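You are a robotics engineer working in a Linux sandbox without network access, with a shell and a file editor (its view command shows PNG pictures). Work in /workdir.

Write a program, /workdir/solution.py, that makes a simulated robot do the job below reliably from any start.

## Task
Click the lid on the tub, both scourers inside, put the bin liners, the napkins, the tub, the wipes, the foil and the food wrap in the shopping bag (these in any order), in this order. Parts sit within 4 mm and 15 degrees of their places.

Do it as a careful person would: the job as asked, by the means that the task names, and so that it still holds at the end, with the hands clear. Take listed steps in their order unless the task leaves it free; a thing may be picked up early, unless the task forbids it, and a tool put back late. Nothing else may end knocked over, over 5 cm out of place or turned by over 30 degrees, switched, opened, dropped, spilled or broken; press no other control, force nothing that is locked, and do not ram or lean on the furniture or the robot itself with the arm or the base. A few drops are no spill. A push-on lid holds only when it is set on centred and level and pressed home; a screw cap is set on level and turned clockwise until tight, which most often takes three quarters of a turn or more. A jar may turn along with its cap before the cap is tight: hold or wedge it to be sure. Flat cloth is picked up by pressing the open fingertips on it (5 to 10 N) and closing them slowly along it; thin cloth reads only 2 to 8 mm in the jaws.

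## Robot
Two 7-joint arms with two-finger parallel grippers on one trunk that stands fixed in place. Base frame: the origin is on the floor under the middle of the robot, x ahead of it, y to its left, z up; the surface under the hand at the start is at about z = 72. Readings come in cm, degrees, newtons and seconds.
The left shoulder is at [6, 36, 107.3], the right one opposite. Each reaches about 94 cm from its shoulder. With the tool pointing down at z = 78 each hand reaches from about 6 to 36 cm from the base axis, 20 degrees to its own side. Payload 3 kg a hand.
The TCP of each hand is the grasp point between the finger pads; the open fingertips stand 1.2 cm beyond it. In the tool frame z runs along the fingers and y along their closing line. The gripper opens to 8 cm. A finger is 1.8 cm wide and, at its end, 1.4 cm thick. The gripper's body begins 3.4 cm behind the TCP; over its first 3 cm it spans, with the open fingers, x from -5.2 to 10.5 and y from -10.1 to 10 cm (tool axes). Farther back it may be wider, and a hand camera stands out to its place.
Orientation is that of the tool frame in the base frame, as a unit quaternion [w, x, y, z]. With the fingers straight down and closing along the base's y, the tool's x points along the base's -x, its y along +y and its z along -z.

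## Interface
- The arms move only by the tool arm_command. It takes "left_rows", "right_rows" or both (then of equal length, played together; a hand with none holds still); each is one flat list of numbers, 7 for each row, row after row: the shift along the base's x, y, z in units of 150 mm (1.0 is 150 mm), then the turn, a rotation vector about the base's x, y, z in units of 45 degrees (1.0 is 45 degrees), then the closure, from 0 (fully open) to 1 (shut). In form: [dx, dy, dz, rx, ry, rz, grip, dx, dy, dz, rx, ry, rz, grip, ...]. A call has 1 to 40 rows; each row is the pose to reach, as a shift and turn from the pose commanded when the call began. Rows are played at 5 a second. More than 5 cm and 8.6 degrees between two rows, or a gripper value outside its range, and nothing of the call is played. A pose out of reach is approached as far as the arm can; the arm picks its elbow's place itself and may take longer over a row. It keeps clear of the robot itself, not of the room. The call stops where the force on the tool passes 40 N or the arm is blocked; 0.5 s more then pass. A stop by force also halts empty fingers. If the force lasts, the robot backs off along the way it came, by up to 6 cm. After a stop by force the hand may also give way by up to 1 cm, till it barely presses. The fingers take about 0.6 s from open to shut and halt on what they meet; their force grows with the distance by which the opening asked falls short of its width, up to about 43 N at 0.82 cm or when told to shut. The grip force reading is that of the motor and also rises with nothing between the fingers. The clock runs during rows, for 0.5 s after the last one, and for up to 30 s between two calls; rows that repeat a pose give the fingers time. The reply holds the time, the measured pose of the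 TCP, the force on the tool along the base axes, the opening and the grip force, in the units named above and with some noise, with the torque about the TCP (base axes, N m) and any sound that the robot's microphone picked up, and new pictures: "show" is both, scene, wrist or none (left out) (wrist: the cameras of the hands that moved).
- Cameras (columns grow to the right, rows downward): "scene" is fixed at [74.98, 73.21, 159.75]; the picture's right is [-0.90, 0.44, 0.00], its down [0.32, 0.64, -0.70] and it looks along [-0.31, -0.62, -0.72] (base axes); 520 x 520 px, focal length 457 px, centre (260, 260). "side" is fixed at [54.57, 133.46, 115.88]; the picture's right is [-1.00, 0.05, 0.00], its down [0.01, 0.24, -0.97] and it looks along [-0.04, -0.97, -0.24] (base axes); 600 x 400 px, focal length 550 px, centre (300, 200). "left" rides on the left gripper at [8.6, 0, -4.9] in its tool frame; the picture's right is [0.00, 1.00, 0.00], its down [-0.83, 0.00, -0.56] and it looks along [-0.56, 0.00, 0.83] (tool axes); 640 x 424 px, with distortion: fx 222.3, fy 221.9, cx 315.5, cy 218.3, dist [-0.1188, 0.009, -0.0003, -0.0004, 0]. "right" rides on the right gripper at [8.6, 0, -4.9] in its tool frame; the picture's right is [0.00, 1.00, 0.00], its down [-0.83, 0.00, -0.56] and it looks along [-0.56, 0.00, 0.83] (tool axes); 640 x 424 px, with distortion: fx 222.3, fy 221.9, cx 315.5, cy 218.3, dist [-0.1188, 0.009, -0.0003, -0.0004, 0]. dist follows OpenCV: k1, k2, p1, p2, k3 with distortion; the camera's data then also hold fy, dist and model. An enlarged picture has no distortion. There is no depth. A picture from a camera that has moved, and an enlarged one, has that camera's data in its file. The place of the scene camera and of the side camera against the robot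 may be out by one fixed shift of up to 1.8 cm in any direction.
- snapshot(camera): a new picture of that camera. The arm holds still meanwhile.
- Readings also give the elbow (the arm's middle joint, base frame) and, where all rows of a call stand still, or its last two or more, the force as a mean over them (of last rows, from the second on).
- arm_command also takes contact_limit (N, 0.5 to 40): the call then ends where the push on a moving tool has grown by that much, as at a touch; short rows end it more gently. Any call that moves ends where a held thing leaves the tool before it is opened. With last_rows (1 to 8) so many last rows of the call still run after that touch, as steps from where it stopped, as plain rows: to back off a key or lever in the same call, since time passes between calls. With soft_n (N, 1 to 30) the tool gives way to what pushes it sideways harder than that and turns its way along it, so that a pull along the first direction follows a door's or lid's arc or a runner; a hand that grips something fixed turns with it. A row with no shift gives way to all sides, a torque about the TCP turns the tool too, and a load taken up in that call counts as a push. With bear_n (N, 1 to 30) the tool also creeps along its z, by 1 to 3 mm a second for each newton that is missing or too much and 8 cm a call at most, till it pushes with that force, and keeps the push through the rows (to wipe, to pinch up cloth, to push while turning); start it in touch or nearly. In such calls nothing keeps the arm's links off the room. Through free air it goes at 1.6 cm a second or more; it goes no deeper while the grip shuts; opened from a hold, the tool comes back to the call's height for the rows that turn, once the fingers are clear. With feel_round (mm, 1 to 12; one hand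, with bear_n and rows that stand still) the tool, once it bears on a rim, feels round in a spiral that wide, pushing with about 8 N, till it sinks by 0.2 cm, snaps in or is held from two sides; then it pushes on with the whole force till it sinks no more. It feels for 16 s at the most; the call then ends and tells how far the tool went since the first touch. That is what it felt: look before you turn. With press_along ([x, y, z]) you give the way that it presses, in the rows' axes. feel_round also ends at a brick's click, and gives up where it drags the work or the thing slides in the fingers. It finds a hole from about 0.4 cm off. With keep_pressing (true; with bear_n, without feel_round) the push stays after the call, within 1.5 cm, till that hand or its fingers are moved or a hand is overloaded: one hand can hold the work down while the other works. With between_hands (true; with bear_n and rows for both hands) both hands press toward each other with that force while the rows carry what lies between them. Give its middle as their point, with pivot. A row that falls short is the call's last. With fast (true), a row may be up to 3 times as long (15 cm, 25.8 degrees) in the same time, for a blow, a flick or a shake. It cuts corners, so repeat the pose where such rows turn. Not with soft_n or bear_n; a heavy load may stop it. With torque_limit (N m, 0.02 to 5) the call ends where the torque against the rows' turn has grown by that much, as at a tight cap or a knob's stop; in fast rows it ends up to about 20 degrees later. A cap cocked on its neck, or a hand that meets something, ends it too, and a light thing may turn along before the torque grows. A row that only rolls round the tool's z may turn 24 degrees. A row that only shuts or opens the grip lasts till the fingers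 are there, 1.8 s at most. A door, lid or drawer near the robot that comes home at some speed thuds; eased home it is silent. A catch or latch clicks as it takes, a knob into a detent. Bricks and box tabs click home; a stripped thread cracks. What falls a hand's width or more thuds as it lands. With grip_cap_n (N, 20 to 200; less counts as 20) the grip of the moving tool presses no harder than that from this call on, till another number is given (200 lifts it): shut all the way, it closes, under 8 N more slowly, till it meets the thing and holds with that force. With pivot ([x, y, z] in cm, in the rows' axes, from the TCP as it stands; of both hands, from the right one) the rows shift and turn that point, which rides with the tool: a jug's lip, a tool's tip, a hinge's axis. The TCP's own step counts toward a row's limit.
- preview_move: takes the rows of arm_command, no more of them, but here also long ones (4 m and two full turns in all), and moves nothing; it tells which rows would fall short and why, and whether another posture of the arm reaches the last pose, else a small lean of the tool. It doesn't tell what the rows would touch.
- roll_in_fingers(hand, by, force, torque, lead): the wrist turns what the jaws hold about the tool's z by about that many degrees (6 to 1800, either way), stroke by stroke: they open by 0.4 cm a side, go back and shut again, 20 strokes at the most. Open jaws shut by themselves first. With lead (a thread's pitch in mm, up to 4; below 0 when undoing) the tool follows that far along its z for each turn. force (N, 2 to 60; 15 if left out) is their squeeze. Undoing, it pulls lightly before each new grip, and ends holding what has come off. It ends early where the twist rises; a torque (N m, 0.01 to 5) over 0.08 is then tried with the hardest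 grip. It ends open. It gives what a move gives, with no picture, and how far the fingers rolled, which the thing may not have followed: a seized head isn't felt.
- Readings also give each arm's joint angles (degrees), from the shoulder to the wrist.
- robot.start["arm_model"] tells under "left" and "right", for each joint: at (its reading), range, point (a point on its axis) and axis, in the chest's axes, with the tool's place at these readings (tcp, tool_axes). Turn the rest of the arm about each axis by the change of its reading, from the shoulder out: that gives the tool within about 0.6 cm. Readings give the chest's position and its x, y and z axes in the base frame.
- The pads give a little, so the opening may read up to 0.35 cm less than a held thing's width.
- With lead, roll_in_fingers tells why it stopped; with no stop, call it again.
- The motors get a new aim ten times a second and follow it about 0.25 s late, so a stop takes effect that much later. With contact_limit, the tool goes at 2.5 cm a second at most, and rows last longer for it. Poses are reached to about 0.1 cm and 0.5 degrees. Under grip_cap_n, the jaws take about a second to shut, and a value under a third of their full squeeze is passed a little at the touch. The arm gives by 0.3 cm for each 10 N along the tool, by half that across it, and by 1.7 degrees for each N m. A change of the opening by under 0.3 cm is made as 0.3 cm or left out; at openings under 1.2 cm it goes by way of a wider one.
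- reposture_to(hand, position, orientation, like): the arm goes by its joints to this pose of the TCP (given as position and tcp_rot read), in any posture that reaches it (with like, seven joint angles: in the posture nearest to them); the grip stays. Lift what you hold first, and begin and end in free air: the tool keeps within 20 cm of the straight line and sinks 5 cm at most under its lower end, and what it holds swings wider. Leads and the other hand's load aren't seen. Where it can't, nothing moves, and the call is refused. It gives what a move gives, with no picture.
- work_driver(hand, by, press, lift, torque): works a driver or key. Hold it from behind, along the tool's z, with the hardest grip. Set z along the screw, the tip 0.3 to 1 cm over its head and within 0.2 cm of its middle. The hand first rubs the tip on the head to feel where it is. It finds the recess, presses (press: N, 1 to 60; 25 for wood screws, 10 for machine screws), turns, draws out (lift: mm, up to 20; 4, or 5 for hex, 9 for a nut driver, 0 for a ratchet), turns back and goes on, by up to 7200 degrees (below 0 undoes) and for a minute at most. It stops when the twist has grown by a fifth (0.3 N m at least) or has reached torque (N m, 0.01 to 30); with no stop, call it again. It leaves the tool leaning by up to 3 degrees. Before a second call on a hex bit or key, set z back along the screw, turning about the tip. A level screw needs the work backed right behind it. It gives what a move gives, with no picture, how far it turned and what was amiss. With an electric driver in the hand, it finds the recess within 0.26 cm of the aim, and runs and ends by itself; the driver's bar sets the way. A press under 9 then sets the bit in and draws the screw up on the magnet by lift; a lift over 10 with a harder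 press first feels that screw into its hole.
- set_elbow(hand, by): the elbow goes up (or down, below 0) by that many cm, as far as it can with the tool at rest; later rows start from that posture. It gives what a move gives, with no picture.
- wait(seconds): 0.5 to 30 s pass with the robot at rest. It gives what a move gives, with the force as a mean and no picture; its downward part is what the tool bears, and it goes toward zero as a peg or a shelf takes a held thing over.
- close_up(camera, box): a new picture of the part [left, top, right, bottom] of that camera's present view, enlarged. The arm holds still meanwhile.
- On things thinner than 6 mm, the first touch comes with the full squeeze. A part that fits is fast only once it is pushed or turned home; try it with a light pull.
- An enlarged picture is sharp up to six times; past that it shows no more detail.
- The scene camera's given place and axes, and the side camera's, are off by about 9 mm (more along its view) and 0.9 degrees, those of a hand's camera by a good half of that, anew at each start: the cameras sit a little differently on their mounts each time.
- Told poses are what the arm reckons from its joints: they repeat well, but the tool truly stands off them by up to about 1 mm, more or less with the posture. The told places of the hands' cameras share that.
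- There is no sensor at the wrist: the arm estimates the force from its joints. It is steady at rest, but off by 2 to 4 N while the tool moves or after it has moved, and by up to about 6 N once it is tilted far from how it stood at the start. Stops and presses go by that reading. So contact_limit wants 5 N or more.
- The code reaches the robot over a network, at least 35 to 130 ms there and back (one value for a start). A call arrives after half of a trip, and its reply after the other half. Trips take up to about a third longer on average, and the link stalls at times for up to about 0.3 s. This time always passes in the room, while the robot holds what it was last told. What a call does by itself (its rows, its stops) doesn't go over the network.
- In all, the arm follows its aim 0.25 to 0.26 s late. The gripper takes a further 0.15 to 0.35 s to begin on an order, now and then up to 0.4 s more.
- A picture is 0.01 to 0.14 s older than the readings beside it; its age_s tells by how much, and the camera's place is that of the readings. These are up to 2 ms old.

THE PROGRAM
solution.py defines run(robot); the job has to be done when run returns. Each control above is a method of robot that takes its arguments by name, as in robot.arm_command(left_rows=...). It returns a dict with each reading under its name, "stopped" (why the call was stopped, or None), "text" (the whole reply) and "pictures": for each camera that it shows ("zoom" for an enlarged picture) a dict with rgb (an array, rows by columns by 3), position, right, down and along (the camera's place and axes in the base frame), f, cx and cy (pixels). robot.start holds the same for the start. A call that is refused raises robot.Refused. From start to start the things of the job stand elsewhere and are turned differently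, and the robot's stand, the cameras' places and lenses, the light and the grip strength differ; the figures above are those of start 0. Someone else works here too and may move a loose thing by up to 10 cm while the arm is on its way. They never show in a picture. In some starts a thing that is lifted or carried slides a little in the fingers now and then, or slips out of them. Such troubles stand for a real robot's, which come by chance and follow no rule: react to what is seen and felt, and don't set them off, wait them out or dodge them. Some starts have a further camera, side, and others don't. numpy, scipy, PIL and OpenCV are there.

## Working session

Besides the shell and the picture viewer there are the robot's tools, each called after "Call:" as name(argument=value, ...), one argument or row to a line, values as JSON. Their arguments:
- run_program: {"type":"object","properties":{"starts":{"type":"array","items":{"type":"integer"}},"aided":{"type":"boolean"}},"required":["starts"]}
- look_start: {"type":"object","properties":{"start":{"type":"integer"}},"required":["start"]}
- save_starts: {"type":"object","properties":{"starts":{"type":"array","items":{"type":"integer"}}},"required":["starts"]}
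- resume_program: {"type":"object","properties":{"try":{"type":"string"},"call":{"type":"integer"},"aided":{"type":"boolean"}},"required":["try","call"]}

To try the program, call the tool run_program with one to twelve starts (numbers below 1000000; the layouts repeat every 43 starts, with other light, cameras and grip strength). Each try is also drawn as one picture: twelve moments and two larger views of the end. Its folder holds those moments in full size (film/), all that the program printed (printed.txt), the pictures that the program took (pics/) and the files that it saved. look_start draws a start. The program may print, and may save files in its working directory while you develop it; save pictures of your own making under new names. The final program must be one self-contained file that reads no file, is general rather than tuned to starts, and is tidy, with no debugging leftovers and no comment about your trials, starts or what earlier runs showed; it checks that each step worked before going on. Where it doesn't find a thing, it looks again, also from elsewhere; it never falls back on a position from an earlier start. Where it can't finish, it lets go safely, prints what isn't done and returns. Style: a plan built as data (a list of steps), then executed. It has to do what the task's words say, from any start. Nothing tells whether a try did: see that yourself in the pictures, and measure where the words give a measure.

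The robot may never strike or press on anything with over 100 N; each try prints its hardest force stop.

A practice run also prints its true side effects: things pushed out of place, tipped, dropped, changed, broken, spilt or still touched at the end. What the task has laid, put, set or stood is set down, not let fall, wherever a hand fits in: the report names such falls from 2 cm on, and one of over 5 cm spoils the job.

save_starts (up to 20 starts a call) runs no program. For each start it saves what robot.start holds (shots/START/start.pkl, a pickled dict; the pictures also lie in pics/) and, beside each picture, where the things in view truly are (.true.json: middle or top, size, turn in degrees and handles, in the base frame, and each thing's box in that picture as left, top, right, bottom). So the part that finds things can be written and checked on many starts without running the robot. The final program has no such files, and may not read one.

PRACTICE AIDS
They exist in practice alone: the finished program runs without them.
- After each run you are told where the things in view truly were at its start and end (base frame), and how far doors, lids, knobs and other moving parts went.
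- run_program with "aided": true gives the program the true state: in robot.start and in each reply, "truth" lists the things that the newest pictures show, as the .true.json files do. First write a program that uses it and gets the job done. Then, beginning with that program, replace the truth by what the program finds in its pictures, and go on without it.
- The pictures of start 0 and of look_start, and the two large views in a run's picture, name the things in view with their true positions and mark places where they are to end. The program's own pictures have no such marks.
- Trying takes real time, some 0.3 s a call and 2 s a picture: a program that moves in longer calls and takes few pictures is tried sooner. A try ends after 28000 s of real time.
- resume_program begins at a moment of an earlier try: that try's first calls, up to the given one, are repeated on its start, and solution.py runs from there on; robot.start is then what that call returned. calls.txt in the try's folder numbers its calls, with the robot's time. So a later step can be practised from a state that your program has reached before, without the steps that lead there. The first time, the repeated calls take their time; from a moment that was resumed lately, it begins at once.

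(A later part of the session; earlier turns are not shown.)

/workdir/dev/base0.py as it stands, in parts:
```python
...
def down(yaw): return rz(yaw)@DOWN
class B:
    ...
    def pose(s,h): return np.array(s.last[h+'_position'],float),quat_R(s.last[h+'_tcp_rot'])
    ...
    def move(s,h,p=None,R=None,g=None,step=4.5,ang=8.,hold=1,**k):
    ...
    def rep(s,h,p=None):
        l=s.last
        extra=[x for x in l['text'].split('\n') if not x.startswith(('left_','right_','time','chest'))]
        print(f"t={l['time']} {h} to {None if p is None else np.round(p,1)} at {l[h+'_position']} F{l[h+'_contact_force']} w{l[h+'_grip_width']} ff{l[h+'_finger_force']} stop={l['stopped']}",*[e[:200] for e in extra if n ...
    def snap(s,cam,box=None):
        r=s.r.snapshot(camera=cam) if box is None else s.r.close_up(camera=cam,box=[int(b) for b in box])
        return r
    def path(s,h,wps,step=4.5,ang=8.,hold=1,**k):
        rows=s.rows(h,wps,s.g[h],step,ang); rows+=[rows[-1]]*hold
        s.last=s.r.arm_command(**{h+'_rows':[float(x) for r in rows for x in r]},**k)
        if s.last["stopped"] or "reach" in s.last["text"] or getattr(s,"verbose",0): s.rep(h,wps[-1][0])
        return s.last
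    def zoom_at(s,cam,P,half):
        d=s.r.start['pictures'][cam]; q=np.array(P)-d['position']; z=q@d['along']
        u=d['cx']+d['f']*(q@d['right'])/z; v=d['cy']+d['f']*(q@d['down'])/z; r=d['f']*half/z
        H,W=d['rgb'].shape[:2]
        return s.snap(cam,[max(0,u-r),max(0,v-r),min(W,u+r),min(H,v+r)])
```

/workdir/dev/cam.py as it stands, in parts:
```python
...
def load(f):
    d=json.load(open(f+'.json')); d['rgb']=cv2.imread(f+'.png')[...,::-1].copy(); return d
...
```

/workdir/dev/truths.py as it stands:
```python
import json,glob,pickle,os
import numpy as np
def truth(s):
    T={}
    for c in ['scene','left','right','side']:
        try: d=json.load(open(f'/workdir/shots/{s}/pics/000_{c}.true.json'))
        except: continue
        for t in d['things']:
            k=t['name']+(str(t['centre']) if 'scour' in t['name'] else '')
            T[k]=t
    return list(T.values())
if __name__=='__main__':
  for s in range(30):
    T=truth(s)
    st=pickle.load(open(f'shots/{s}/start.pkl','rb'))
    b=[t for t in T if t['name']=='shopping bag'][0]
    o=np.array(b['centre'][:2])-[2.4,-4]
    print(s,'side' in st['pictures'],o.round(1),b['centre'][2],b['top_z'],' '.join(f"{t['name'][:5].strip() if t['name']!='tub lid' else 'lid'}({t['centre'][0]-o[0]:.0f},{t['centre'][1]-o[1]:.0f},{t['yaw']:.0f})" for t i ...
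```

View /tmp/a.png

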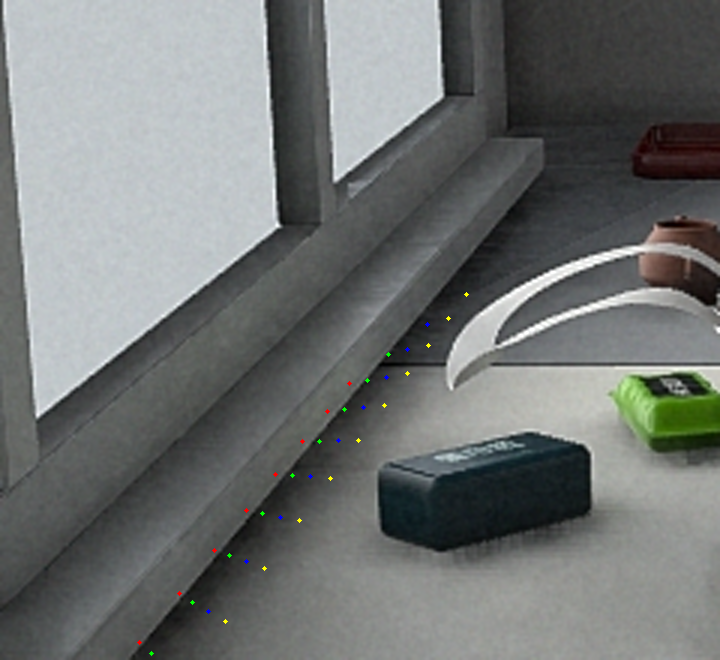

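```bash
cd /workdir; cat > dev/enum.py <<'E'
import sys; sys.path.insert(0,'/workdir/dev')
E
rm dev/enum.py; cat > dev/feas.py <<'E'
import numpy as np, pickle
from truths import truth
from scipy.spatial.transform import Rotation as Rot
DOWN=np.diag([-1.,1,-1])
def rz(a): return Rot.from_euler('z',a,degrees=True).as_matrix()
def rv(v): return Rot.from_rotvec(np.array(v,float),degrees=True).as_matrix()
def grid(x,y,z,s=1.3):
    g=np.array(np.meshgrid(*[np.linspace(a,b,max(2,int(np.ceil((b-a)/s))+1)) for a,b in (x,y,z)])).reshape(3,-1).T
    on=np.zeros(len(g),bool)
    for i,(a,b) in enumerate((x,y,z)): on|=(g[:,i]==a)|(g[:,i]==b)
    return g[on]
BODY=np.vstack([grid((-2,2),(-10.1,10.1),(-6,-3.4),2),grid((-2.8,2.8),(-10,10),(-11,-6),2.5),grid((-5.2,-3),(-1.8,1.8),(-9,-5),2),grid((7.3,10.5),(-1.3,1.3),(-8,-4.3),2),grid((-4,4),(-4,4),(-26,-11),3)])
FING=np.vstack([grid((-.9,.9),(4,5.4),(-.5,1.2)),grid((-1,1),(5,6.5),(-3.4,-.5))]); FING=np.vstack([FING,FING*[1,-1,1]])
def dist(P,box):
    c,yaw,h=box; q=np.abs((P-c)@rz(yaw))-h
    return (np.linalg.norm(np.maximum(q,0),axis=-1)+np.minimum(q.max(-1),0)).min()
def wrist(p,R,sh):
    f=p-21.04*R[:,2]-sh; e=f-R[:,2]*(f@R[:,2]); e/=np.linalg.norm(e); return np.linalg.norm(f-8.8*e)
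SH={'L':np.array([6,36,107.3]),'R':np.array([6,-36,107.3])}
for s in range(30):
    T=truth(s); b=[t for t in T if t['name']=='shopping bag'][0]; bc=np.array([b['centre'][0]-.7,b['centre'][1],72])
    bag=[(bc+[0,0,9],0,np.array([11.5,16,9])),]; hd=[(bc+[18,0,16],0,np.array([6.5,7.2,2.5]))]
    wall=[(bc+[48.5,0,0],0,np.array([10,200,5])),(bc+[54,0,0],0,np.array([10,200,100]))]
    th=[]
    for t in T:
        if 'yaw' not in t: continue
        sz=np.array(t['size']); yaw=t['yaw']
        if t['name'] in('wipes','food wrap'): sz=sz[[1,0,2]]; yaw+=90
        if t['name']=='bin liners': sz=sz[[2,0,1]]; yaw+=LOFF if (LOFF:=90) else 0
        th.append((t['name'],np.array(t['centre']),yaw,sz/2))
    out=[]
    for nm,c,yaw,h in th:
        best=None; others=[(c2,y2,h2) for n2,c2,y2,h2 in th if c2 is not c]
        for pitch,roll,skew in sorted([(p,r,k) for p in (0,-15,15,-30,30,-45,45) for r in (0,-12,12,-24,24) for k in (0,-12,12,-24,24)],key=lambda a:abs(a[0])+2*abs(a[1])+1.5*abs(a[2])):
          for fl in ((0,180) if nm!='steel scourer' else range(0,360,30)):
            for d in ([0] if nm=='steel scourer' else [0,-.5*h[0],.5*h[0]]):
                R=rz(yaw+fl+skew)@rv([roll,0,0])@rv([0,pitch,0])@DOWN
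                p=c+rz(yaw)[:,0]*d; p[2]=max(73.7,72+2*h[2]-1.2)
                w=min((wrist(p,R,sh) for sh in SH.values() if wrist(p,R,sh)>18),default=99)
                if w>70: continue
                B=BODY@R.T+p; F=FING@R.T+p
                if B[:,2].min()<72.4 or dist(B,(c,yaw,h))<0.2: continue
                cb=min(dist(np.vstack([B+[0,0,k] for k in (0,6,12)]+[F]),o) for o in bag+wall)
                if cb<0.5: continue
                co=min(dist(np.vstack([B,F]),o) for o in others)
                if co<0.2: continue
                ch=dist(np.vstack([B+[0,0,k] for k in (0,4,8,12)]),hd[0])
                if best is None or ch>best[-1]: best=(pitch,roll,skew,round(float(d)),round(w),round(ch,1))
          if best: break
        if best is None or any(best[:3]) or best[-1]<0: out.append(f'{nm}:{best}')
    print(s,out,'bag',[round(wrist(bc+[0,0,3],DOWN,sh)) for sh in SH.values()])
E
cd dev; time python3 feas.py | sed 's/np.float64//g'; python3 -c "
import pickle,numpy as np
for s in range(0,30,5):
    st=pickle.load(open(f'/workdir/shots/{s}/start.pkl','rb'))
    for h in ('left','right'):
        d=st['pictures'][h]; print(s,h,(d['position']-st[h+'_position']).round(2),d['along'],d['f'],d['cx'],d['cy'],d.get('dist'),d['rgb'].shape)
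"
```

```text
0 [] bag [53, 48]
1 ['food wrap:(0, -12, 0, -5, 32, (14.0))'] bag [54, 35]
2 ['bin liners:(0, -24, 0, 0, 70, (-2.3))', 'napkins:(-15, 0, 0, -3, 66, (14.3))', 'wipes:(-15, 0, 0, 3, 69, (23.1))'] bag [56, 62]
3 ['bin liners:(0, 0, 0, -2, 62, (-1.0))', 'napkins:(-15, 0, 24, 3, 55, (2.2))'] bag [53, 42]
4 ['bin liners:(0, -24, 0, 0, 68, (6.4))', 'foil:None', 'food wrap:None'] bag [56, 62]
5 ['steel scourer:(-15, 0, 0, 0, 39, (16.1))'] bag [61, 37]
6 [] bag [53, 48]
7 [] bag [53, 42]
8 [] bag [46, 48]
9 ['tub lid:(0, 0, 12, -3, 69, (-0.8))', 'napkins:(-15, -24, -12, 3, 70, (10.6))', 'foil:(0, -24, 0, -5, 44, (17.9))'] bag [56, 62]
10 ['steel scourer:(-15, 0, 0, 0, 37, (11.8))'] bag [29, 72]
11 ['napkins:(-15, 0, 12, 3, 45, (6.1))'] bag [54, 35]
12 ['tub:(-15, 0, 0, -3, 59, (18.5))'] bag [61, 57]
13 ['tub:(-15, 0, -12, -3, 39, (16.3))', 'steel scourer:(-15, 0, 0, 0, 31, (21.3))'] bag [53, 48]
14 ['steel scourer:(-30, 0, 0, 0, 29, (23.9))', 'foil:(0, -12, 0, -5, 27, (23.8))'] bag [53, 48]
15 ['napkins:(-15, 0, 0, 0, 68, (2.5))', 'wipes:(-15, 0, 0, 3, 70, (14.7))', 'food wrap:(0, -12, 0, 5, 50, (19.2))'] bag [61, 57]
16 ['bin liners:None', 'napkins:(0, -12, 0, -3, 50, (10.3))'] bag [69, 34]
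17 ['tub:None', 'tub lid:(0, -12, 0, -3, 53, (27.4))', 'napkins:(-30, 0, 0, -3, 57, (8.3))'] bag [80, 30]
18 ['tub lid:(0, 0, 0, -3, 55, (-1.8))'] bag [46, 48]
19 [] bag [54, 55]
20 ['foil:(0, 0, -24, 5, 23, (34.6))', 'food wrap:None'] bag [46, 41]
21 ['tub:(15, 0, -12, 3, 54, (0.5))', 'steel scourer:(-15, 0, 0, 0, 35, (13.8))', 'napkins:(0, 0, 0, 3, 59, (-0.2))', 'foil:None', 'food wrap:None'] bag [46, 48]
22 ['napkins:(-30, 0, 0, 3, 55, (1.5))'] bag [46, 41]
23 ['bin liners:(0, 0, 0, 2, 64, (-0.8))', 'napkins:(-30, 0, 0, 3, 42, (10.2))', 'foil:(0, -12, 0, 5, 22, (27.1))'] bag [53, 42]
24 ['foil:(0, -12, 0, 0, 28, (22.0))', 'food wrap:(0, -12, 0, 0, 42, (17.0))'] bag [53, 48]
25 [] bag [46, 48]
26 ['steel scourer:(-15, 0, 0, 0, 43, (21.9))', 'foil:(-15, -12, 24, -5, 43, (29.3))', 'food wrap:(0, -12, 24, 5, 53, (26.0))'] bag [67, 52]
27 ['tub:None', 'napkins:(0, 0, 0, 0, 65, (-0.1))'] bag [69, 34]
28 ['steel scourer:(-15, 0, 0, 0, 33, (14.8))', 'napkins:(0, 0, 0, 0, 56, (-1.3))', 'food wrap:(-15, 0, 0, -5, 35, (14.9))'] bag [46, 48]
29 ['steel scourer:(-15, 0, 0, 0, 37, (14.7))', 'tub lid:(0, -24, 0, 3, 69, (-1.7))'] bag [47, 54]
0 left [-8.59  0.01  4.77] [ 5.621e-01  8.000e-04 -8.270e-01] 222.3 315.5 218.3 [-0.1188  0.009  -0.0003 -0.0004  0.    ] (424, 640, 3)
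0 right [-8.55 -0.08  4.84] [ 5.620e-01  4.000e-04 -8.271e-01] 222.3 315.5 218.3 [-0.1188  0.009  -0.0003 -0.0004  0.    ] (424, 640, 3)
5 left [-8.57  0.    4.75] [ 5.618e-01 -5.000e-04 -8.272e-01] 222.3 315.5 218.3 [-0.1188  0.009  -0.0003 -0.0004  0.    ] (424, 640, 3)
5 right [-8.61 -0.08  4.82] [ 5.623e-01  5.000e-04 -8.269e-01] 222.3 315.5 218.3 [-0.1188  0.009  -0.0003 -0.0004  0.    ] (424, 640, 3)
10 left [-8.56 -0.02  4.74] [ 5.635e-01 -4.000e-04 -8.261e-01] 222.3 315.5 218.3 [-0.1188  0.009  -0.0003 -0.0004  0.    ] (424, 640, 3)
10 right [-8.66 -0.07  4.84] [ 5.638e-01  4.000e-04 -8.259e-01] 222.3 315.5 218.3 [-0.1188  0.009  -0.0003 -0.0004  0.    ] (424, 640, 3)
15 left [-8.64 -0.03  4.74] [ 0.5602  0.001  -0.8284] 222.3 315.5 218.3 [-0.1188  0.009  -0.0003 -0.0004  0.    ] (424, 640, 3)
15 right [-8.6   0.06  4.84] [ 5.608e-01 -3.000e-04 -8.280e-01] 222.3 315.5 218.3 [-0.1188  0.009  -0.0003 -0.0004  0.    ] (424, 640, 3)
20 left [-8.62  0.01  4.78] [ 0.5619  0.0009 -0.8272] 222.3 315.5 218.3 [-0.1188  0.009  -0.0003 -0.0004  0.    ] (424, 640, 3)
20 right [-8.53  0.01  4.85] [ 5.631e-01  2.000e-04 -8.264e-01] 222.3 315.5 218.3 [-0.1188  0.009  -0.0003 -0.0004  0.    ] (424, 640, 3)
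25 left [-8.56  0.    4.78] [ 5.629e-01 -2.000e-04 -8.265e-01] 222.3 315.5 218.3 [-0.1188  0.009  -0.0003 -0.0004  0.    ] (424, 640, 3)
25 right [-8.67 -0.03  4.84] [ 5.634e-01  6.000e-04 -8.262e-01] 222.3 315.5 218.3 [-0.1188  0.009  -0.0003 -0.0004  0.    ] (424, 640, 3)
real	0m5.957s
user	0m5.998s
sys	0m0.069s
```

```bash
cd /workdir; python3 - <<'E' >> dev/base0.py
import sys; sys.path.insert(0,'dev')
import pickle
d={}
for s in range(30):
    st=pickle.load(open(f'shots/{s}/start.pkl','rb')); d[s]=st['left_position']
print('STARTS=',d)
print("def which(robot): return min(STARTS,key=lambda s:np.abs(np.array(STARTS[s])-robot.start['left_position']).sum())")
E
sed -i 's/print(f"t={l\[.time.\]} {h} to.*$/print(f"t={l[\x27time\x27]} {h} at {l[h+\x27_position\x27]} F{l[h+\x27_contact_force\x27]} w{l[h+\x27_grip_width\x27]}", *[e[:150] for e in extra if not e.startswith(("truth","stops so")) and "joints allow" not in e])/' dev/base0.py
cat > dev/e7.py <<'E'
def run(robot):
    b=B(robot); S=which(robot)
    T={t['name']:t for t in robot.start['truth']}
    c=np.array(T['shopping bag']['centre']); x0=c[0]-11.7; y0=c[1]
    def bag():
        r=b.zoom_at('scene',[x0+8,y0,88],26); 
        print([ (t['centre'],np.array(t['corners'])[:,0].min()-x0,t['top_z']) for t in r['truth'] if t['name']=='shopping bag'])
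    def tr(h,nm):
        r=b.snap(h); print([(t['name'],t['centre'],t.get('yaw'),t.get('tilt')) for t in r['truth'] if t['name'] in (nm,'shopping bag')])
    P=lambda a,y=0: rv([0,a,0])@down(y)
    if S in (0,6,13,14,24,19,10):
        h='right' if S!=10 else 'left'
        if S!=10: b.move('left',[40,50,115],down(0))
        x,y,z,g,R0,R1,end={0:(14.3,0,87,0,P(20),P(20),(-11,88)),6:(11.5,4.3,88,.35,P(20),P(20),(-9.5,88)),13:(14.3,0,87,0,P(0),P(-20),(-11,88)),
          14:(15,0,87.5,.3,P(12,90),P(0,90),(-11,88)),24:(15,0,87,.3,P(20,90),P(45,0),(-11,88)),19:(12.0,0,85.8,.9,P(40),P(40),(-11,88)),10:(14.3,0,87,0,P(20),P(45),(-11,88))}[S]
        from scipy.spatial.transform import Slerp
        sl=Slerp([0,1],Rot.from_matrix([R0,R1])); I=lambda t: sl(t).as_matrix(); k=1 if S!=6 else .87
        if S==19:
            b.move(h,[x0+17.5,y0,100],P(0),g=g); b.move(h,[x0+17.5,y0,88],P(0),step=2); b.move(h,[x0+15.5,y0,86],P(25),step=2); b.move(h,[x0+13.5,y0,86.5],P(35),step=2); b.move(h,[x0+11,y0,90],R0,step=2)
        else:
            b.move(h,[x0+x,y0+y,100],R0,g=g); b.move(h,[x0+x,y0+y,z],R0,step=2.5); b.move(h,g=1.,hold=5); b.rep(h)
        b.path(h,[([x0+10*k,y0+y,93],I(.1)),([x0+4*k,y0+y,90+7.5*k],I(.3)),([x0-2,y0+y,90+8*k],I(.5)),([x0-7*k,y0+y,90+5*k],I(.75)),([x0-10*k,y0+y,91],R1),([x0+end[0],y0+y,end[1]],R1)],step=2)
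        bag()
        b.move(h,g=0.,hold=5); b.move(h,[x0-9,y0,104],step=2); robot.wait(seconds=4); bag()
    else:
        nm,h={16:('bin liners','right'),17:('tub','right'),27:('tub','right'),11:('napkins','right'),22:('napkins','right')}[S]
        b.move('left',[40,50,115],down(0))
        t=T[nm]; p=np.array(t['centre']); top=t['foot_top_z'][1]; yaw=t['yaw']+(90 if nm=='bin liners' else 0)
        n=rz(yaw)[:,1]; n=n*np.sign(n[:2]@(p-c)[:2]); a=np.degrees(np.arctan2(n[1],n[0])); print(n,a)
        # camera away from the bag, or towards it
        Y=a+180; Y=(Y+100)%360-100
        R=rz(Y)@rv([0,-25,0])@DOWN
        if S in (16,27):
            q=p-n*(3.0 if S==16 else 3.5); q[2]=(76.5 if S==16 else 74.4)
            b.move(h,q+[0,0,26]+n*3,down(Y/2),g=.4); b.move(h,q+[0,0,26]+n*3,R); b.move(h,q+[0,0,5]+n*1); b.move(h,q,step=.5,contact_limit=8); b.rep(h)
            b.zoom_at('scene',p,18)
            b.move(h,q+n*7,step=.6,contact_limit=10); b.rep(h)
        else:
            q=p.copy(); q[2]=top+1.6+(-1.2 if nm=='tub' else 0)
            b.move(h,q+[0,0,26]+n*2,down(Y/2),g=.57); b.move(h,q+[0,0,26]+n*2,R); b.move(h,q+[0,0,3]); b.move(h,q-[0,0,1],step=.25,contact_limit=5); b.rep(h)
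            b.zoom_at('scene',p,18)
            q=b.pose(h)[0]; b.move(h,q+n*7,step=.6,bear_n=4 if S==11 else 6,press_along=[0,0,-1]); b.rep(h)
        b.move(h,b.pose(h)[0]+[0,0,12]); tr(h,nm); b.zoom_at('scene',p,18)
E
cat dev/base0.py dev/e7.py > solution.py
```

```text
(no output)
```

Call:
run_program(
  starts=[0,6,13,14,24,19,10,16,17,27,11,22],
  aided=true,
)

```text
start 0: the program ran to its end; ended at 24 s after 10 calls; force stops 0; side effects: none; picture: runs/009_start0/film.png
truly, at the start (base frame, cm): tub middle [80.4, 26.1, 73.0], turned -14.0 degrees; steel scourer middle [61.0, 21.6, 73.7], turned 110.0 degrees; steel scourer middle [43.3, 30.6, 73.7], turned 65.0 degrees; tub lid middle [59.6, 31.8, 73.4], turned -167.0 degrees; bin liners middle [46.6, 45.4, 74.6], turned 151.0 degrees; shopping bag middle [52.4, -4.0, 79.2]; napkins middle [78.6, -22.7, 74.1], turned -133.0 degrees; wipes middle [70.1, -43.5, 73.6], turned -162.0 degrees; foil middle [40.5, -36.4, 74.1], turned 93.0 degrees; food wrap middle [52.7, -37.4, 74.1], turned 159.0 degrees
truly, at the end (base frame, cm): tub middle [80.4, 26.1, 73.0], turned -14.0 degrees; steel scourer middle [61.0, 21.6, 73.7], turned 110.0 degrees; steel scourer middle [43.3, 30.6, 73.7], turned 65.0 degrees; tub lid middle [59.6, 31.8, 73.4], turned -167.0 degrees; bin liners middle [46.6, 45.4, 74.6], turned 151.0 degrees; shopping bag middle [52.4, -4.0, 79.3]; napkins middle [78.6, -22.7, 74.1], turned -133.0 degrees; wipes middle [70.1, -43.5, 73.6], turned -162.0 degrees; foil middle [40.5, -36.4, 74.1], turned 93.0 degrees; food wrap middle [52.7, -37.4, 74.1], turned 159.0 degrees
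t=9.2 right at [55.02, -4.05, 86.98] F[-0.3, -0.4, 0.0] w0.0
[([52.4, -4.0, 79.3], np.float64(0.0), 90.0)]
[([52.4, -4.0, 79.3], np.float64(0.0), 90.0)]

start 6: the program ran to its end; ended at 23 s after 10 calls; force stops 0; side effects: none; picture: runs/009_start6/film.png
truly, at the start (base frame, cm): tub middle [61.2, 35.8, 73.0], turned -105.0 degrees; steel scourer middle [49.5, 42.1, 73.7], turned 87.0 degrees; steel scourer middle [40.9, 20.8, 73.7], turned -34.0 degrees; tub lid middle [52.8, 21.4, 73.4], turned 94.0 degrees; bin liners middle [79.1, 16.4, 74.6], turned 157.0 degrees; shopping bag middle [52.4, -4.0, 79.2]; napkins middle [72.3, -30.3, 74.1], turned -130.0 degrees; wipes middle [69.3, -47.3, 73.6], turned -128.0 degrees; foil middle [41.6, -31.6, 74.1], turned -100.0 degrees; food wrap middle [50.7, -33.5, 74.1], turned 179.0 degrees
truly, at the end (base frame, cm): tub middle [61.2, 35.8, 73.0], turned -105.0 degrees; steel scourer middle [49.5, 42.1, 73.7], turned 87.0 degrees; steel scourer middle [40.9, 20.8, 73.7], turned -34.0 degrees; tub lid middle [52.8, 21.4, 73.4], turned 94.0 degrees; bin liners middle [79.1, 16.4, 74.6], turned 157.0 degrees; shopping bag middle [52.4, -4.0, 79.3]; napkins middle [72.3, -30.3, 74.1], turned -130.0 degrees; wipes middle [69.3, -47.3, 73.6], turned -128.0 degrees; foil middle [41.6, -31.6, 74.1], turned -100.0 degrees; food wrap middle [50.7, -33.5, 74.1], turned 179.0 degrees
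t=8.6 right at [52.29, 0.26, 88.09] F[-1.5, -1.9, 0.7] w0.0
[([52.4, -4.0, 79.3], np.float64(0.0), 90.1)]
[([52.4, -4.0, 79.3], np.float64(0.0), 90.1)]

start 13: the program ran to its end; ended at 24 s after 10 calls; force stops 0; side effects: none; picture: runs/009_start13/film.png
truly, at the start (base frame, cm): tub middle [55.5, 19.7, 73.0], turned -29.0 degrees; steel scourer middle [41.7, 16.4, 73.7], turned 20.0 degrees; steel scourer middle [56.0, 39.9, 73.7], turned -85.0 degrees; tub lid middle [45.2, 33.5, 73.4], turned -9.0 degrees; bin liners middle [75.2, 20.1, 74.6], turned -157.0 degrees; shopping bag middle [52.4, -4.0, 79.2]; napkins middle [67.8, -33.1, 74.1], turned -118.0 degrees; wipes middle [65.3, -49.1, 73.6], turned 130.0 degrees; foil middle [42.1, -40.0, 74.1], turned -93.0 degrees; food wrap middle [52.5, -39.9, 74.1], turned -167.0 degrees
truly, at the end (base frame, cm): tub middle [55.5, 19.7, 73.0], turned -29.0 degrees; steel scourer middle [41.7, 16.4, 73.7], turned 20.0 degrees; steel scourer middle [56.0, 39.9, 73.7], turned -85.0 degrees; tub lid middle [45.2, 33.5, 73.4], turned -9.0 degrees; bin liners middle [75.2, 20.1, 74.6], turned -157.0 degrees; shopping bag middle [52.4, -4.0, 79.3]; napkins middle [67.8, -33.1, 74.1], turned -118.0 degrees; wipes middle [65.3, -49.1, 73.6], turned 130.0 degrees; foil middle [42.1, -40.0, 74.1], turned -93.0 degrees; food wrap middle [52.5, -39.9, 74.1], turned -167.0 degrees
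t=9.7 right at [54.99, -4.01, 86.96] F[-1.5, 0.9, -0.4] w0.0
[([52.4, -4.0, 79.3], np.float64(0.0), 90.0)]
[([52.4, -4.0, 79.3], np.float64(0.0), 90.0)]

start 14: the program ran to its end; ended at 24 s after 10 calls; force stops 0; side effects: none; picture: runs/009_start14/film.png
truly, at the start (base frame, cm): tub middle [69.6, 9.3, 73.0], turned 56.0 degrees; steel scourer middle [49.3, 32.4, 73.7], turned -153.0 degrees; steel scourer middle [40.4, 15.7, 73.7], turned 147.0 degrees; tub lid middle [68.8, 24.9, 73.4], turned -34.0 degrees; bin liners middle [47.9, 22.5, 74.6], turned -2.0 degrees; shopping bag middle [52.4, -4.0, 79.2]; napkins middle [72.3, -21.6, 74.1], turned -153.0 degrees; wipes middle [68.7, -40.5, 73.6], turned 156.0 degrees; foil middle [43.0, -40.5, 74.1], turned -81.0 degrees; food wrap middle [50.8, -37.7, 74.1], turned -180.0 degrees
truly, at the end (base frame, cm): tub middle [69.6, 9.3, 73.0], turned 56.0 degrees; steel scourer middle [49.3, 32.4, 73.7], turned -153.0 degrees; steel scourer middle [40.4, 15.7, 73.7], turned 147.0 degrees; tub lid middle [68.8, 24.9, 73.4], turned -34.0 degrees; bin liners middle [47.9, 22.5, 74.6], turned -2.0 degrees; shopping bag middle [52.4, -4.0, 79.2]; napkins middle [72.3, -21.6, 74.1], turned -153.0 degrees; wipes middle [68.7, -40.5, 73.6], turned 156.0 degrees; foil middle [43.0, -40.5, 74.1], turned -81.0 degrees; food wrap middle [50.8, -37.7, 74.1], turned -180.0 degrees
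t=9.6 right at [55.67, -4.08, 87.56] F[-1.7, 1.0, 0.2] w0.15
[([51.3, -4.0, 79.2], np.float64(0.0), 92.5)]
[([52.4, -4.0, 79.2], np.float64(0.0), 90.7)]

start 24: the program ran to its end; ended at 24 s after 10 calls; force stops 0; side effects: none; picture: runs/009_start24/film.png
truly, at the start (base frame, cm): tub middle [56.2, 23.3, 73.0], turned -16.0 degrees; steel scourer middle [66.6, 26.8, 73.7], turned -32.0 degrees; steel scourer middle [36.3, 16.7, 73.7], turned -53.0 degrees; tub lid middle [59.9, 44.8, 73.4], turned 52.0 degrees; bin liners middle [75.3, 16.1, 74.6], turned -142.0 degrees; shopping bag middle [52.4, -4.0, 79.2]; napkins middle [71.7, -29.1, 74.1], turned 126.0 degrees; wipes middle [83.6, -37.3, 73.6], turned 168.0 degrees; foil middle [43.0, -32.8, 74.1], turned -89.0 degrees; food wrap middle [51.0, -36.2, 74.1], turned 176.0 degrees
truly, at the end (base frame, cm): tub middle [56.2, 23.3, 73.0], turned -16.0 degrees; steel scourer middle [66.6, 26.8, 73.7], turned -32.0 degrees; steel scourer middle [36.3, 16.7, 73.7], turned -53.0 degrees; tub lid middle [59.9, 44.8, 73.4], turned 52.0 degrees; bin liners middle [75.3, 16.1, 74.6], turned -142.0 degrees; shopping bag middle [51.5, -3.8, 79.3]; napkins middle [71.7, -29.1, 74.1], turned 126.0 degrees; wipes middle [83.6, -37.3, 73.6], turned 168.0 degrees; foil middle [43.0, -32.8, 74.1], turned -89.0 degrees; food wrap middle [51.0, -36.2, 74.1], turned 176.0 degrees
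t=9.7 right at [55.66, -3.96, 87.04] F[-1.6, 0.7, 1.0] w0.21
[([51.5, -3.7, 79.2], np.float64(-13.800000000000004), 91.2)]
[([51.5, -3.8, 79.3], np.float64(-13.100000000000001), 91.3)]

start 19: the program ran to its end; ended at 25 s after 12 calls; force stops 0; side effects: none; picture: runs/009_start19/film.png
truly, at the start (base frame, cm): tub middle [68.1, 27.3, 73.0], turned 23.0 degrees; steel scourer middle [53.7, 29.1, 73.7], turned 88.0 degrees; steel scourer middle [45.8, 26.3, 73.7], turned 134.0 degrees; tub lid middle [57.4, 39.8, 73.4], turned 141.0 degrees; bin liners middle [85.6, 33.1, 74.6], turned 126.0 degrees; shopping bag middle [57.4, 1.0, 79.2]; napkins middle [79.9, -18.1, 74.1], turned 35.0 degrees; wipes middle [63.0, -39.4, 73.6], turned 1.0 degrees; foil middle [53.3, -33.9, 74.1], turned 75.0 degrees; food wrap middle [78.7, -42.4, 74.1], turned 26.0 degrees
truly, at the end (base frame, cm): tub middle [68.1, 27.3, 73.0], turned 23.0 degrees; steel scourer middle [53.7, 29.1, 73.7], turned 88.0 degrees; steel scourer middle [45.8, 26.3, 73.7], turned 134.0 degrees; tub lid middle [57.4, 39.8, 73.4], turned 141.0 degrees; bin liners middle [85.6, 33.1, 74.6], turned 126.0 degrees; shopping bag middle [57.4, 1.0, 79.2]; napkins middle [79.9, -18.1, 74.1], turned 35.0 degrees; wipes middle [63.0, -39.4, 73.6], turned 1.0 degrees; foil middle [53.3, -33.9, 74.1], turned 75.0 degrees; food wrap middle [78.7, -42.4, 74.1], turned 26.0 degrees
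[([57.4, 1.0, 79.2], np.float64(0.0), 89.9)]
[([57.4, 1.0, 79.2], np.float64(0.0), 89.9)]

start 10: the program ran to its end; ended at 21 s after 9 calls; force stops 0; side effects: none; picture: runs/009_start10/film.png
truly, at the start (base frame, cm): tub middle [38.7, 65.8, 73.0], turned -15.0 degrees; steel scourer middle [50.7, 72.9, 73.7], turned 163.0 degrees; steel scourer middle [41.0, 56.9, 73.7], turned 24.0 degrees; tub lid middle [63.4, 48.4, 73.4], turned 69.0 degrees; bin liners middle [61.8, 77.6, 74.6], turned 129.0 degrees; shopping bag middle [42.4, 36.0, 79.2]; napkins middle [65.8, 6.8, 74.1], turned 78.0 degrees; wipes middle [53.5, 6.9, 73.6], turned 171.0 degrees; foil middle [31.5, 3.5, 74.1], turned -91.0 degrees; food wrap middle [43.9, 1.0, 74.1], turned -1.0 degrees
truly, at the end (base frame, cm): tub middle [38.7, 65.8, 73.0], turned -15.0 degrees; steel scourer middle [50.7, 72.9, 73.7], turned 163.0 degrees; steel scourer middle [41.0, 56.9, 73.7], turned 24.0 degrees; tub lid middle [63.4, 48.4, 73.4], turned 69.0 degrees; bin liners middle [61.8, 77.6, 74.6], turned 129.0 degrees; shopping bag middle [42.4, 36.0, 79.3]; napkins middle [65.8, 6.8, 74.1], turned 78.0 degrees; wipes middle [53.5, 6.9, 73.6], turned 171.0 degrees; foil middle [31.5, 3.5, 74.1], turned -91.0 degrees; food wrap middle [43.9, 1.0, 74.1], turned -1.0 degrees
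t=6.8 left at [45.05, 36.03, 86.98] F[0.4, -0.7, 0.6] w0.0
[([42.4, 36.0, 79.3], np.float64(0.0), 90.0)]
[([42.4, 36.0, 79.3], np.float64(0.0), 90.0)]

start 16: the program ran to its end; ended at 18 s after 10 calls; force stops 0; side effects: none; picture: runs/009_start16/film.png
truly, at the start (base frame, cm): tub middle [53.8, 9.1, 73.0], turned -77.0 degrees; steel scourer middle [72.7, -3.3, 73.7], turned 98.0 degrees; steel scourer middle [55.5, -5.7, 73.7], turned -105.0 degrees; tub lid middle [41.1, 11.7, 73.4], turned -25.0 degrees; bin liners middle [46.5, -8.1, 74.6], turned -85.0 degrees; shopping bag middle [47.5, -29.0, 79.2]; napkins middle [59.1, -52.3, 74.1], turned 38.0 degrees; wipes middle [57.6, -66.7, 73.6], turned -67.0 degrees; foil middle [36.6, -70.0, 74.1], turned -77.0 degrees; food wrap middle [46.5, -60.3, 74.1], turned 178.0 degrees
truly, at the end (base frame, cm): tub middle [53.8, 9.1, 73.0], turned -77.0 degrees; steel scourer middle [72.7, -3.3, 73.7], turned 98.0 degrees; steel scourer middle [55.5, -5.7, 73.7], turned -105.0 degrees; tub lid middle [41.1, 11.7, 73.4], turned -25.0 degrees; bin liners middle [45.9, -2.4, 74.6], turned 95.0 degrees; shopping bag middle [47.5, -29.0, 79.3]; napkins middle [59.1, -52.3, 74.1], turned 38.0 degrees; wipes middle [57.6, -66.7, 73.6], turned -67.0 degrees; foil middle [36.6, -70.0, 74.1], turned -77.0 degrees; food wrap middle [46.5, -60.3, 74.1], turned 178.0 degrees
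[-0.08715574  0.9961947   0.        ] 95.0
t=13.3 right at [46.76, -11.05, 76.49] F[0.8, -0.2, 1.1] w4.8
t=16.9 right at [46.12, -4.06, 76.57] F[0.8, -1.9, 0.7] w4.8
[('bin liners', [45.9, -2.4, 74.6], 95.0, 90), ('shopping bag', [47.5, -29.0, 79.3], None, None)]

start 17: the program ran to its end; ended at 19 s after 10 calls; force stops 0; side effects: none; picture: runs/009_start17/film.png
truly, at the start (base frame, cm): tub middle [42.0, -23.0, 73.0], turned 10.0 degrees; steel scourer middle [31.4, -20.7, 73.7], turned 47.0 degrees; steel scourer middle [37.2, -9.9, 73.7], turned -94.0 degrees; tub lid middle [55.8, -1.2, 73.4], turned -158.0 degrees; bin liners middle [60.7, -11.9, 74.6], turned -65.0 degrees; shopping bag middle [42.4, -44.0, 79.2]; napkins middle [60.5, -58.9, 74.1], turned 86.0 degrees; wipes middle [56.4, -87.8, 73.6], turned 146.0 degrees; foil middle [31.9, -82.9, 74.1], turned 90.0 degrees; food wrap middle [38.5, -72.6, 74.1], turned -178.0 degrees
truly, at the end (base frame, cm): tub middle [40.8, -16.2, 73.0], turned 10.0 degrees; steel scourer middle [31.4, -20.7, 73.7], turned 47.0 degrees; steel scourer middle [35.9, -7.5, 73.7], turned -82.0 degrees; tub lid middle [55.8, -1.2, 73.4], turned -158.0 degrees; bin liners middle [60.7, -11.9, 74.6], turned -65.0 degrees; shopping bag middle [42.4, -44.0, 79.2]; napkins middle [60.5, -58.9, 74.1], turned 86.0 degrees; wipes middle [56.4, -87.8, 73.6], turned 146.0 degrees; foil middle [31.9, -82.9, 74.1], turned 90.0 degrees; food wrap middle [38.5, -72.6, 74.1], turned -178.0 degrees
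[-0.17364818  0.98480775  0.        ] 100.0
t=13.8 right at [42.06, -23.0, 73.89] F[-0.5, 0.9, 3.2] w3.46 stopped in row 17 (right hand): the force on the tool changed by as much as was asked; the commanded pose now lies on the row's line, as far along as 
t=13.8 right at [42.06, -23.0, 73.89] F[-0.5, 0.9, 3.2] w3.46 stopped in row 17 (right hand): the force on the tool changed by as much as was asked; the commanded pose now lies on the row's line, as far along as 
t=17.1 right at [40.85, -16.12, 73.86] F[-2.3, 0.6, 5.3] w3.46
[('tub', [40.8, -16.2, 73.0], 10.0, 0), ('shopping bag', [42.4, -44.0, 79.2], None, None)]

start 27: the program ran to its end; ended at 20 s after 10 calls; force stops 0; side effects: none; picture: runs/009_start27/film.png
truly, at the start (base frame, cm): tub middle [48.2, -8.0, 73.0], turned -165.0 degrees; steel scourer middle [63.5, 1.9, 73.7], turned 56.0 degrees; steel scourer middle [34.9, 6.2, 73.7], turned 170.0 degrees; tub lid middle [44.7, 8.9, 73.4], turned 79.0 degrees; bin liners middle [79.1, -10.8, 74.6], turned -62.0 degrees; shopping bag middle [47.5, -29.0, 79.2]; napkins middle [79.0, -39.9, 74.1], turned 33.0 degrees; wipes middle [59.2, -66.0, 73.6], turned 95.0 degrees; foil middle [37.2, -63.1, 74.1], turned 85.0 degrees; food wrap middle [45.5, -62.7, 74.1], turned -176.0 degrees
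truly, at the end (base frame, cm): tub middle [46.4, -1.3, 73.0], turned -165.0 degrees; steel scourer middle [63.5, 1.9, 73.7], turned 56.0 degrees; steel scourer middle [34.9, 6.2, 73.7], turned 170.0 degrees; tub lid middle [44.6, 9.4, 73.4], turned 78.0 degrees; bin liners middle [79.1, -10.8, 74.6], turned -62.0 degrees; shopping bag middle [47.5, -29.1, 79.2]; napkins middle [79.0, -39.9, 74.1], turned 33.0 degrees; wipes middle [59.2, -66.0, 73.6], turned 95.0 degrees; foil middle [37.2, -63.1, 74.1], turned 85.0 degrees; food wrap middle [45.5, -62.7, 74.1], turned -176.0 degrees
[-0.25881905  0.96592583 -0.        ] 105.00000000000001
t=14.5 right at [49.06, -11.33, 74.49] F[0.8, 2.5, 2.8] w4.8
t=18.3 right at [47.29, -4.6, 74.36] F[-1.8, 0.2, 1.5] w4.8
[('tub', [46.4, -1.3, 73.0], -165.0, 0), ('shopping bag', [47.5, -29.1, 79.2], None, None)]

start 11: the program ran to its end; ended at 20 s after 10 calls; force stops 0; side effects: none; picture: runs/009_start11/film.png
truly, at the start (base frame, cm): tub middle [35.8, 16.4, 73.0], turned -168.0 degrees; steel scourer middle [38.3, 34.2, 73.7], turned -141.0 degrees; steel scourer middle [34.5, 25.1, 73.7], turned -17.0 degrees; tub lid middle [60.9, 26.4, 73.4], turned -79.0 degrees; bin liners middle [52.0, 7.9, 74.6], turned 161.0 degrees; shopping bag middle [42.4, -14.0, 79.2]; napkins middle [58.1, -28.5, 74.1], turned -96.0 degrees; wipes middle [70.3, -48.7, 73.6], turned 159.0 degrees; foil middle [31.5, -57.0, 74.1], turned 85.0 degrees; food wrap middle [40.3, -43.2, 74.1], turned 169.0 degrees
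truly, at the end (base frame, cm): tub middle [35.8, 16.4, 73.0], turned -168.0 degrees; steel scourer middle [38.3, 34.2, 73.7], turned -141.0 degrees; steel scourer middle [34.5, 25.1, 73.7], turned -17.0 degrees; tub lid middle [60.9, 26.4, 73.4], turned -79.0 degrees; bin liners middle [52.0, 7.9, 74.6], turned 161.0 degrees; shopping bag middle [42.4, -14.0, 79.2]; napkins middle [62.5, -29.0, 74.8]; wipes middle [70.3, -48.7, 73.6], turned 159.0 degrees; foil middle [31.5, -57.0, 74.1], turned 85.0 degrees; food wrap middle [40.3, -43.2, 74.1], turned 169.0 degrees
[ 0.9945219  -0.10452846  0.        ] -6.0
t=14.6 right at [58.09, -28.46, 76.95] F[0.2, 0.4, 3.8] w3.39
t=18.0 right at [65.02, -29.16, 76.86] F[-1.0, 0.5, 0.9] w3.42
[('shopping bag', [42.4, -14.0, 79.2], None, None), ('napkins', [62.5, -29.0, 74.8], None, None)]

start 22: the program ran to its end; ended at 17 s after 10 calls; force stops 0; side effects: none; picture: runs/009_start22/film.png
truly, at the start (base frame, cm): tub middle [35.9, 21.6, 73.0], turned -102.0 degrees; steel scourer middle [57.0, 29.9, 73.7], turned -77.0 degrees; steel scourer middle [32.2, 35.4, 73.7], turned 72.0 degrees; tub lid middle [47.6, 27.1, 73.4], turned -110.0 degrees; bin liners middle [63.3, 13.3, 74.6], turned 153.0 degrees; shopping bag middle [42.4, -4.0, 79.2]; napkins middle [53.4, -24.1, 74.1], turned 8.0 degrees; wipes middle [67.0, -41.3, 73.6], turned -176.0 degrees; foil middle [32.0, -41.0, 74.1], turned 94.0 degrees; food wrap middle [42.3, -39.3, 74.1], turned 179.0 degrees
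truly, at the end (base frame, cm): tub middle [35.9, 21.6, 73.0], turned -102.0 degrees; steel scourer middle [57.0, 29.9, 73.7], turned -77.0 degrees; steel scourer middle [32.2, 35.4, 73.7], turned 72.0 degrees; tub lid middle [47.6, 27.1, 73.4], turned -110.0 degrees; bin liners middle [63.3, 13.3, 74.6], turned 153.0 degrees; shopping bag middle [42.4, -4.0, 79.2]; napkins middle [54.0, -28.0, 74.8]; wipes middle [67.0, -41.3, 73.6], turned -176.0 degrees; foil middle [32.0, -41.0, 74.1], turned 94.0 degrees; food wrap middle [42.3, -39.3, 74.1], turned 179.0 degrees
[ 0.1391731  -0.99026807 -0.        ] -82.0
t=12.4 right at [53.42, -24.23, 76.91] F[-1.0, 0.3, 3.7] w3.38
t=15.6 right at [54.39, -31.08, 76.1] F[-2.6, 0.5, -1.2] w3.38
[('shopping bag', [42.4, -4.0, 79.2], None, None), ('napkins', [54.0, -28.0, 74.8], None, None)]
```

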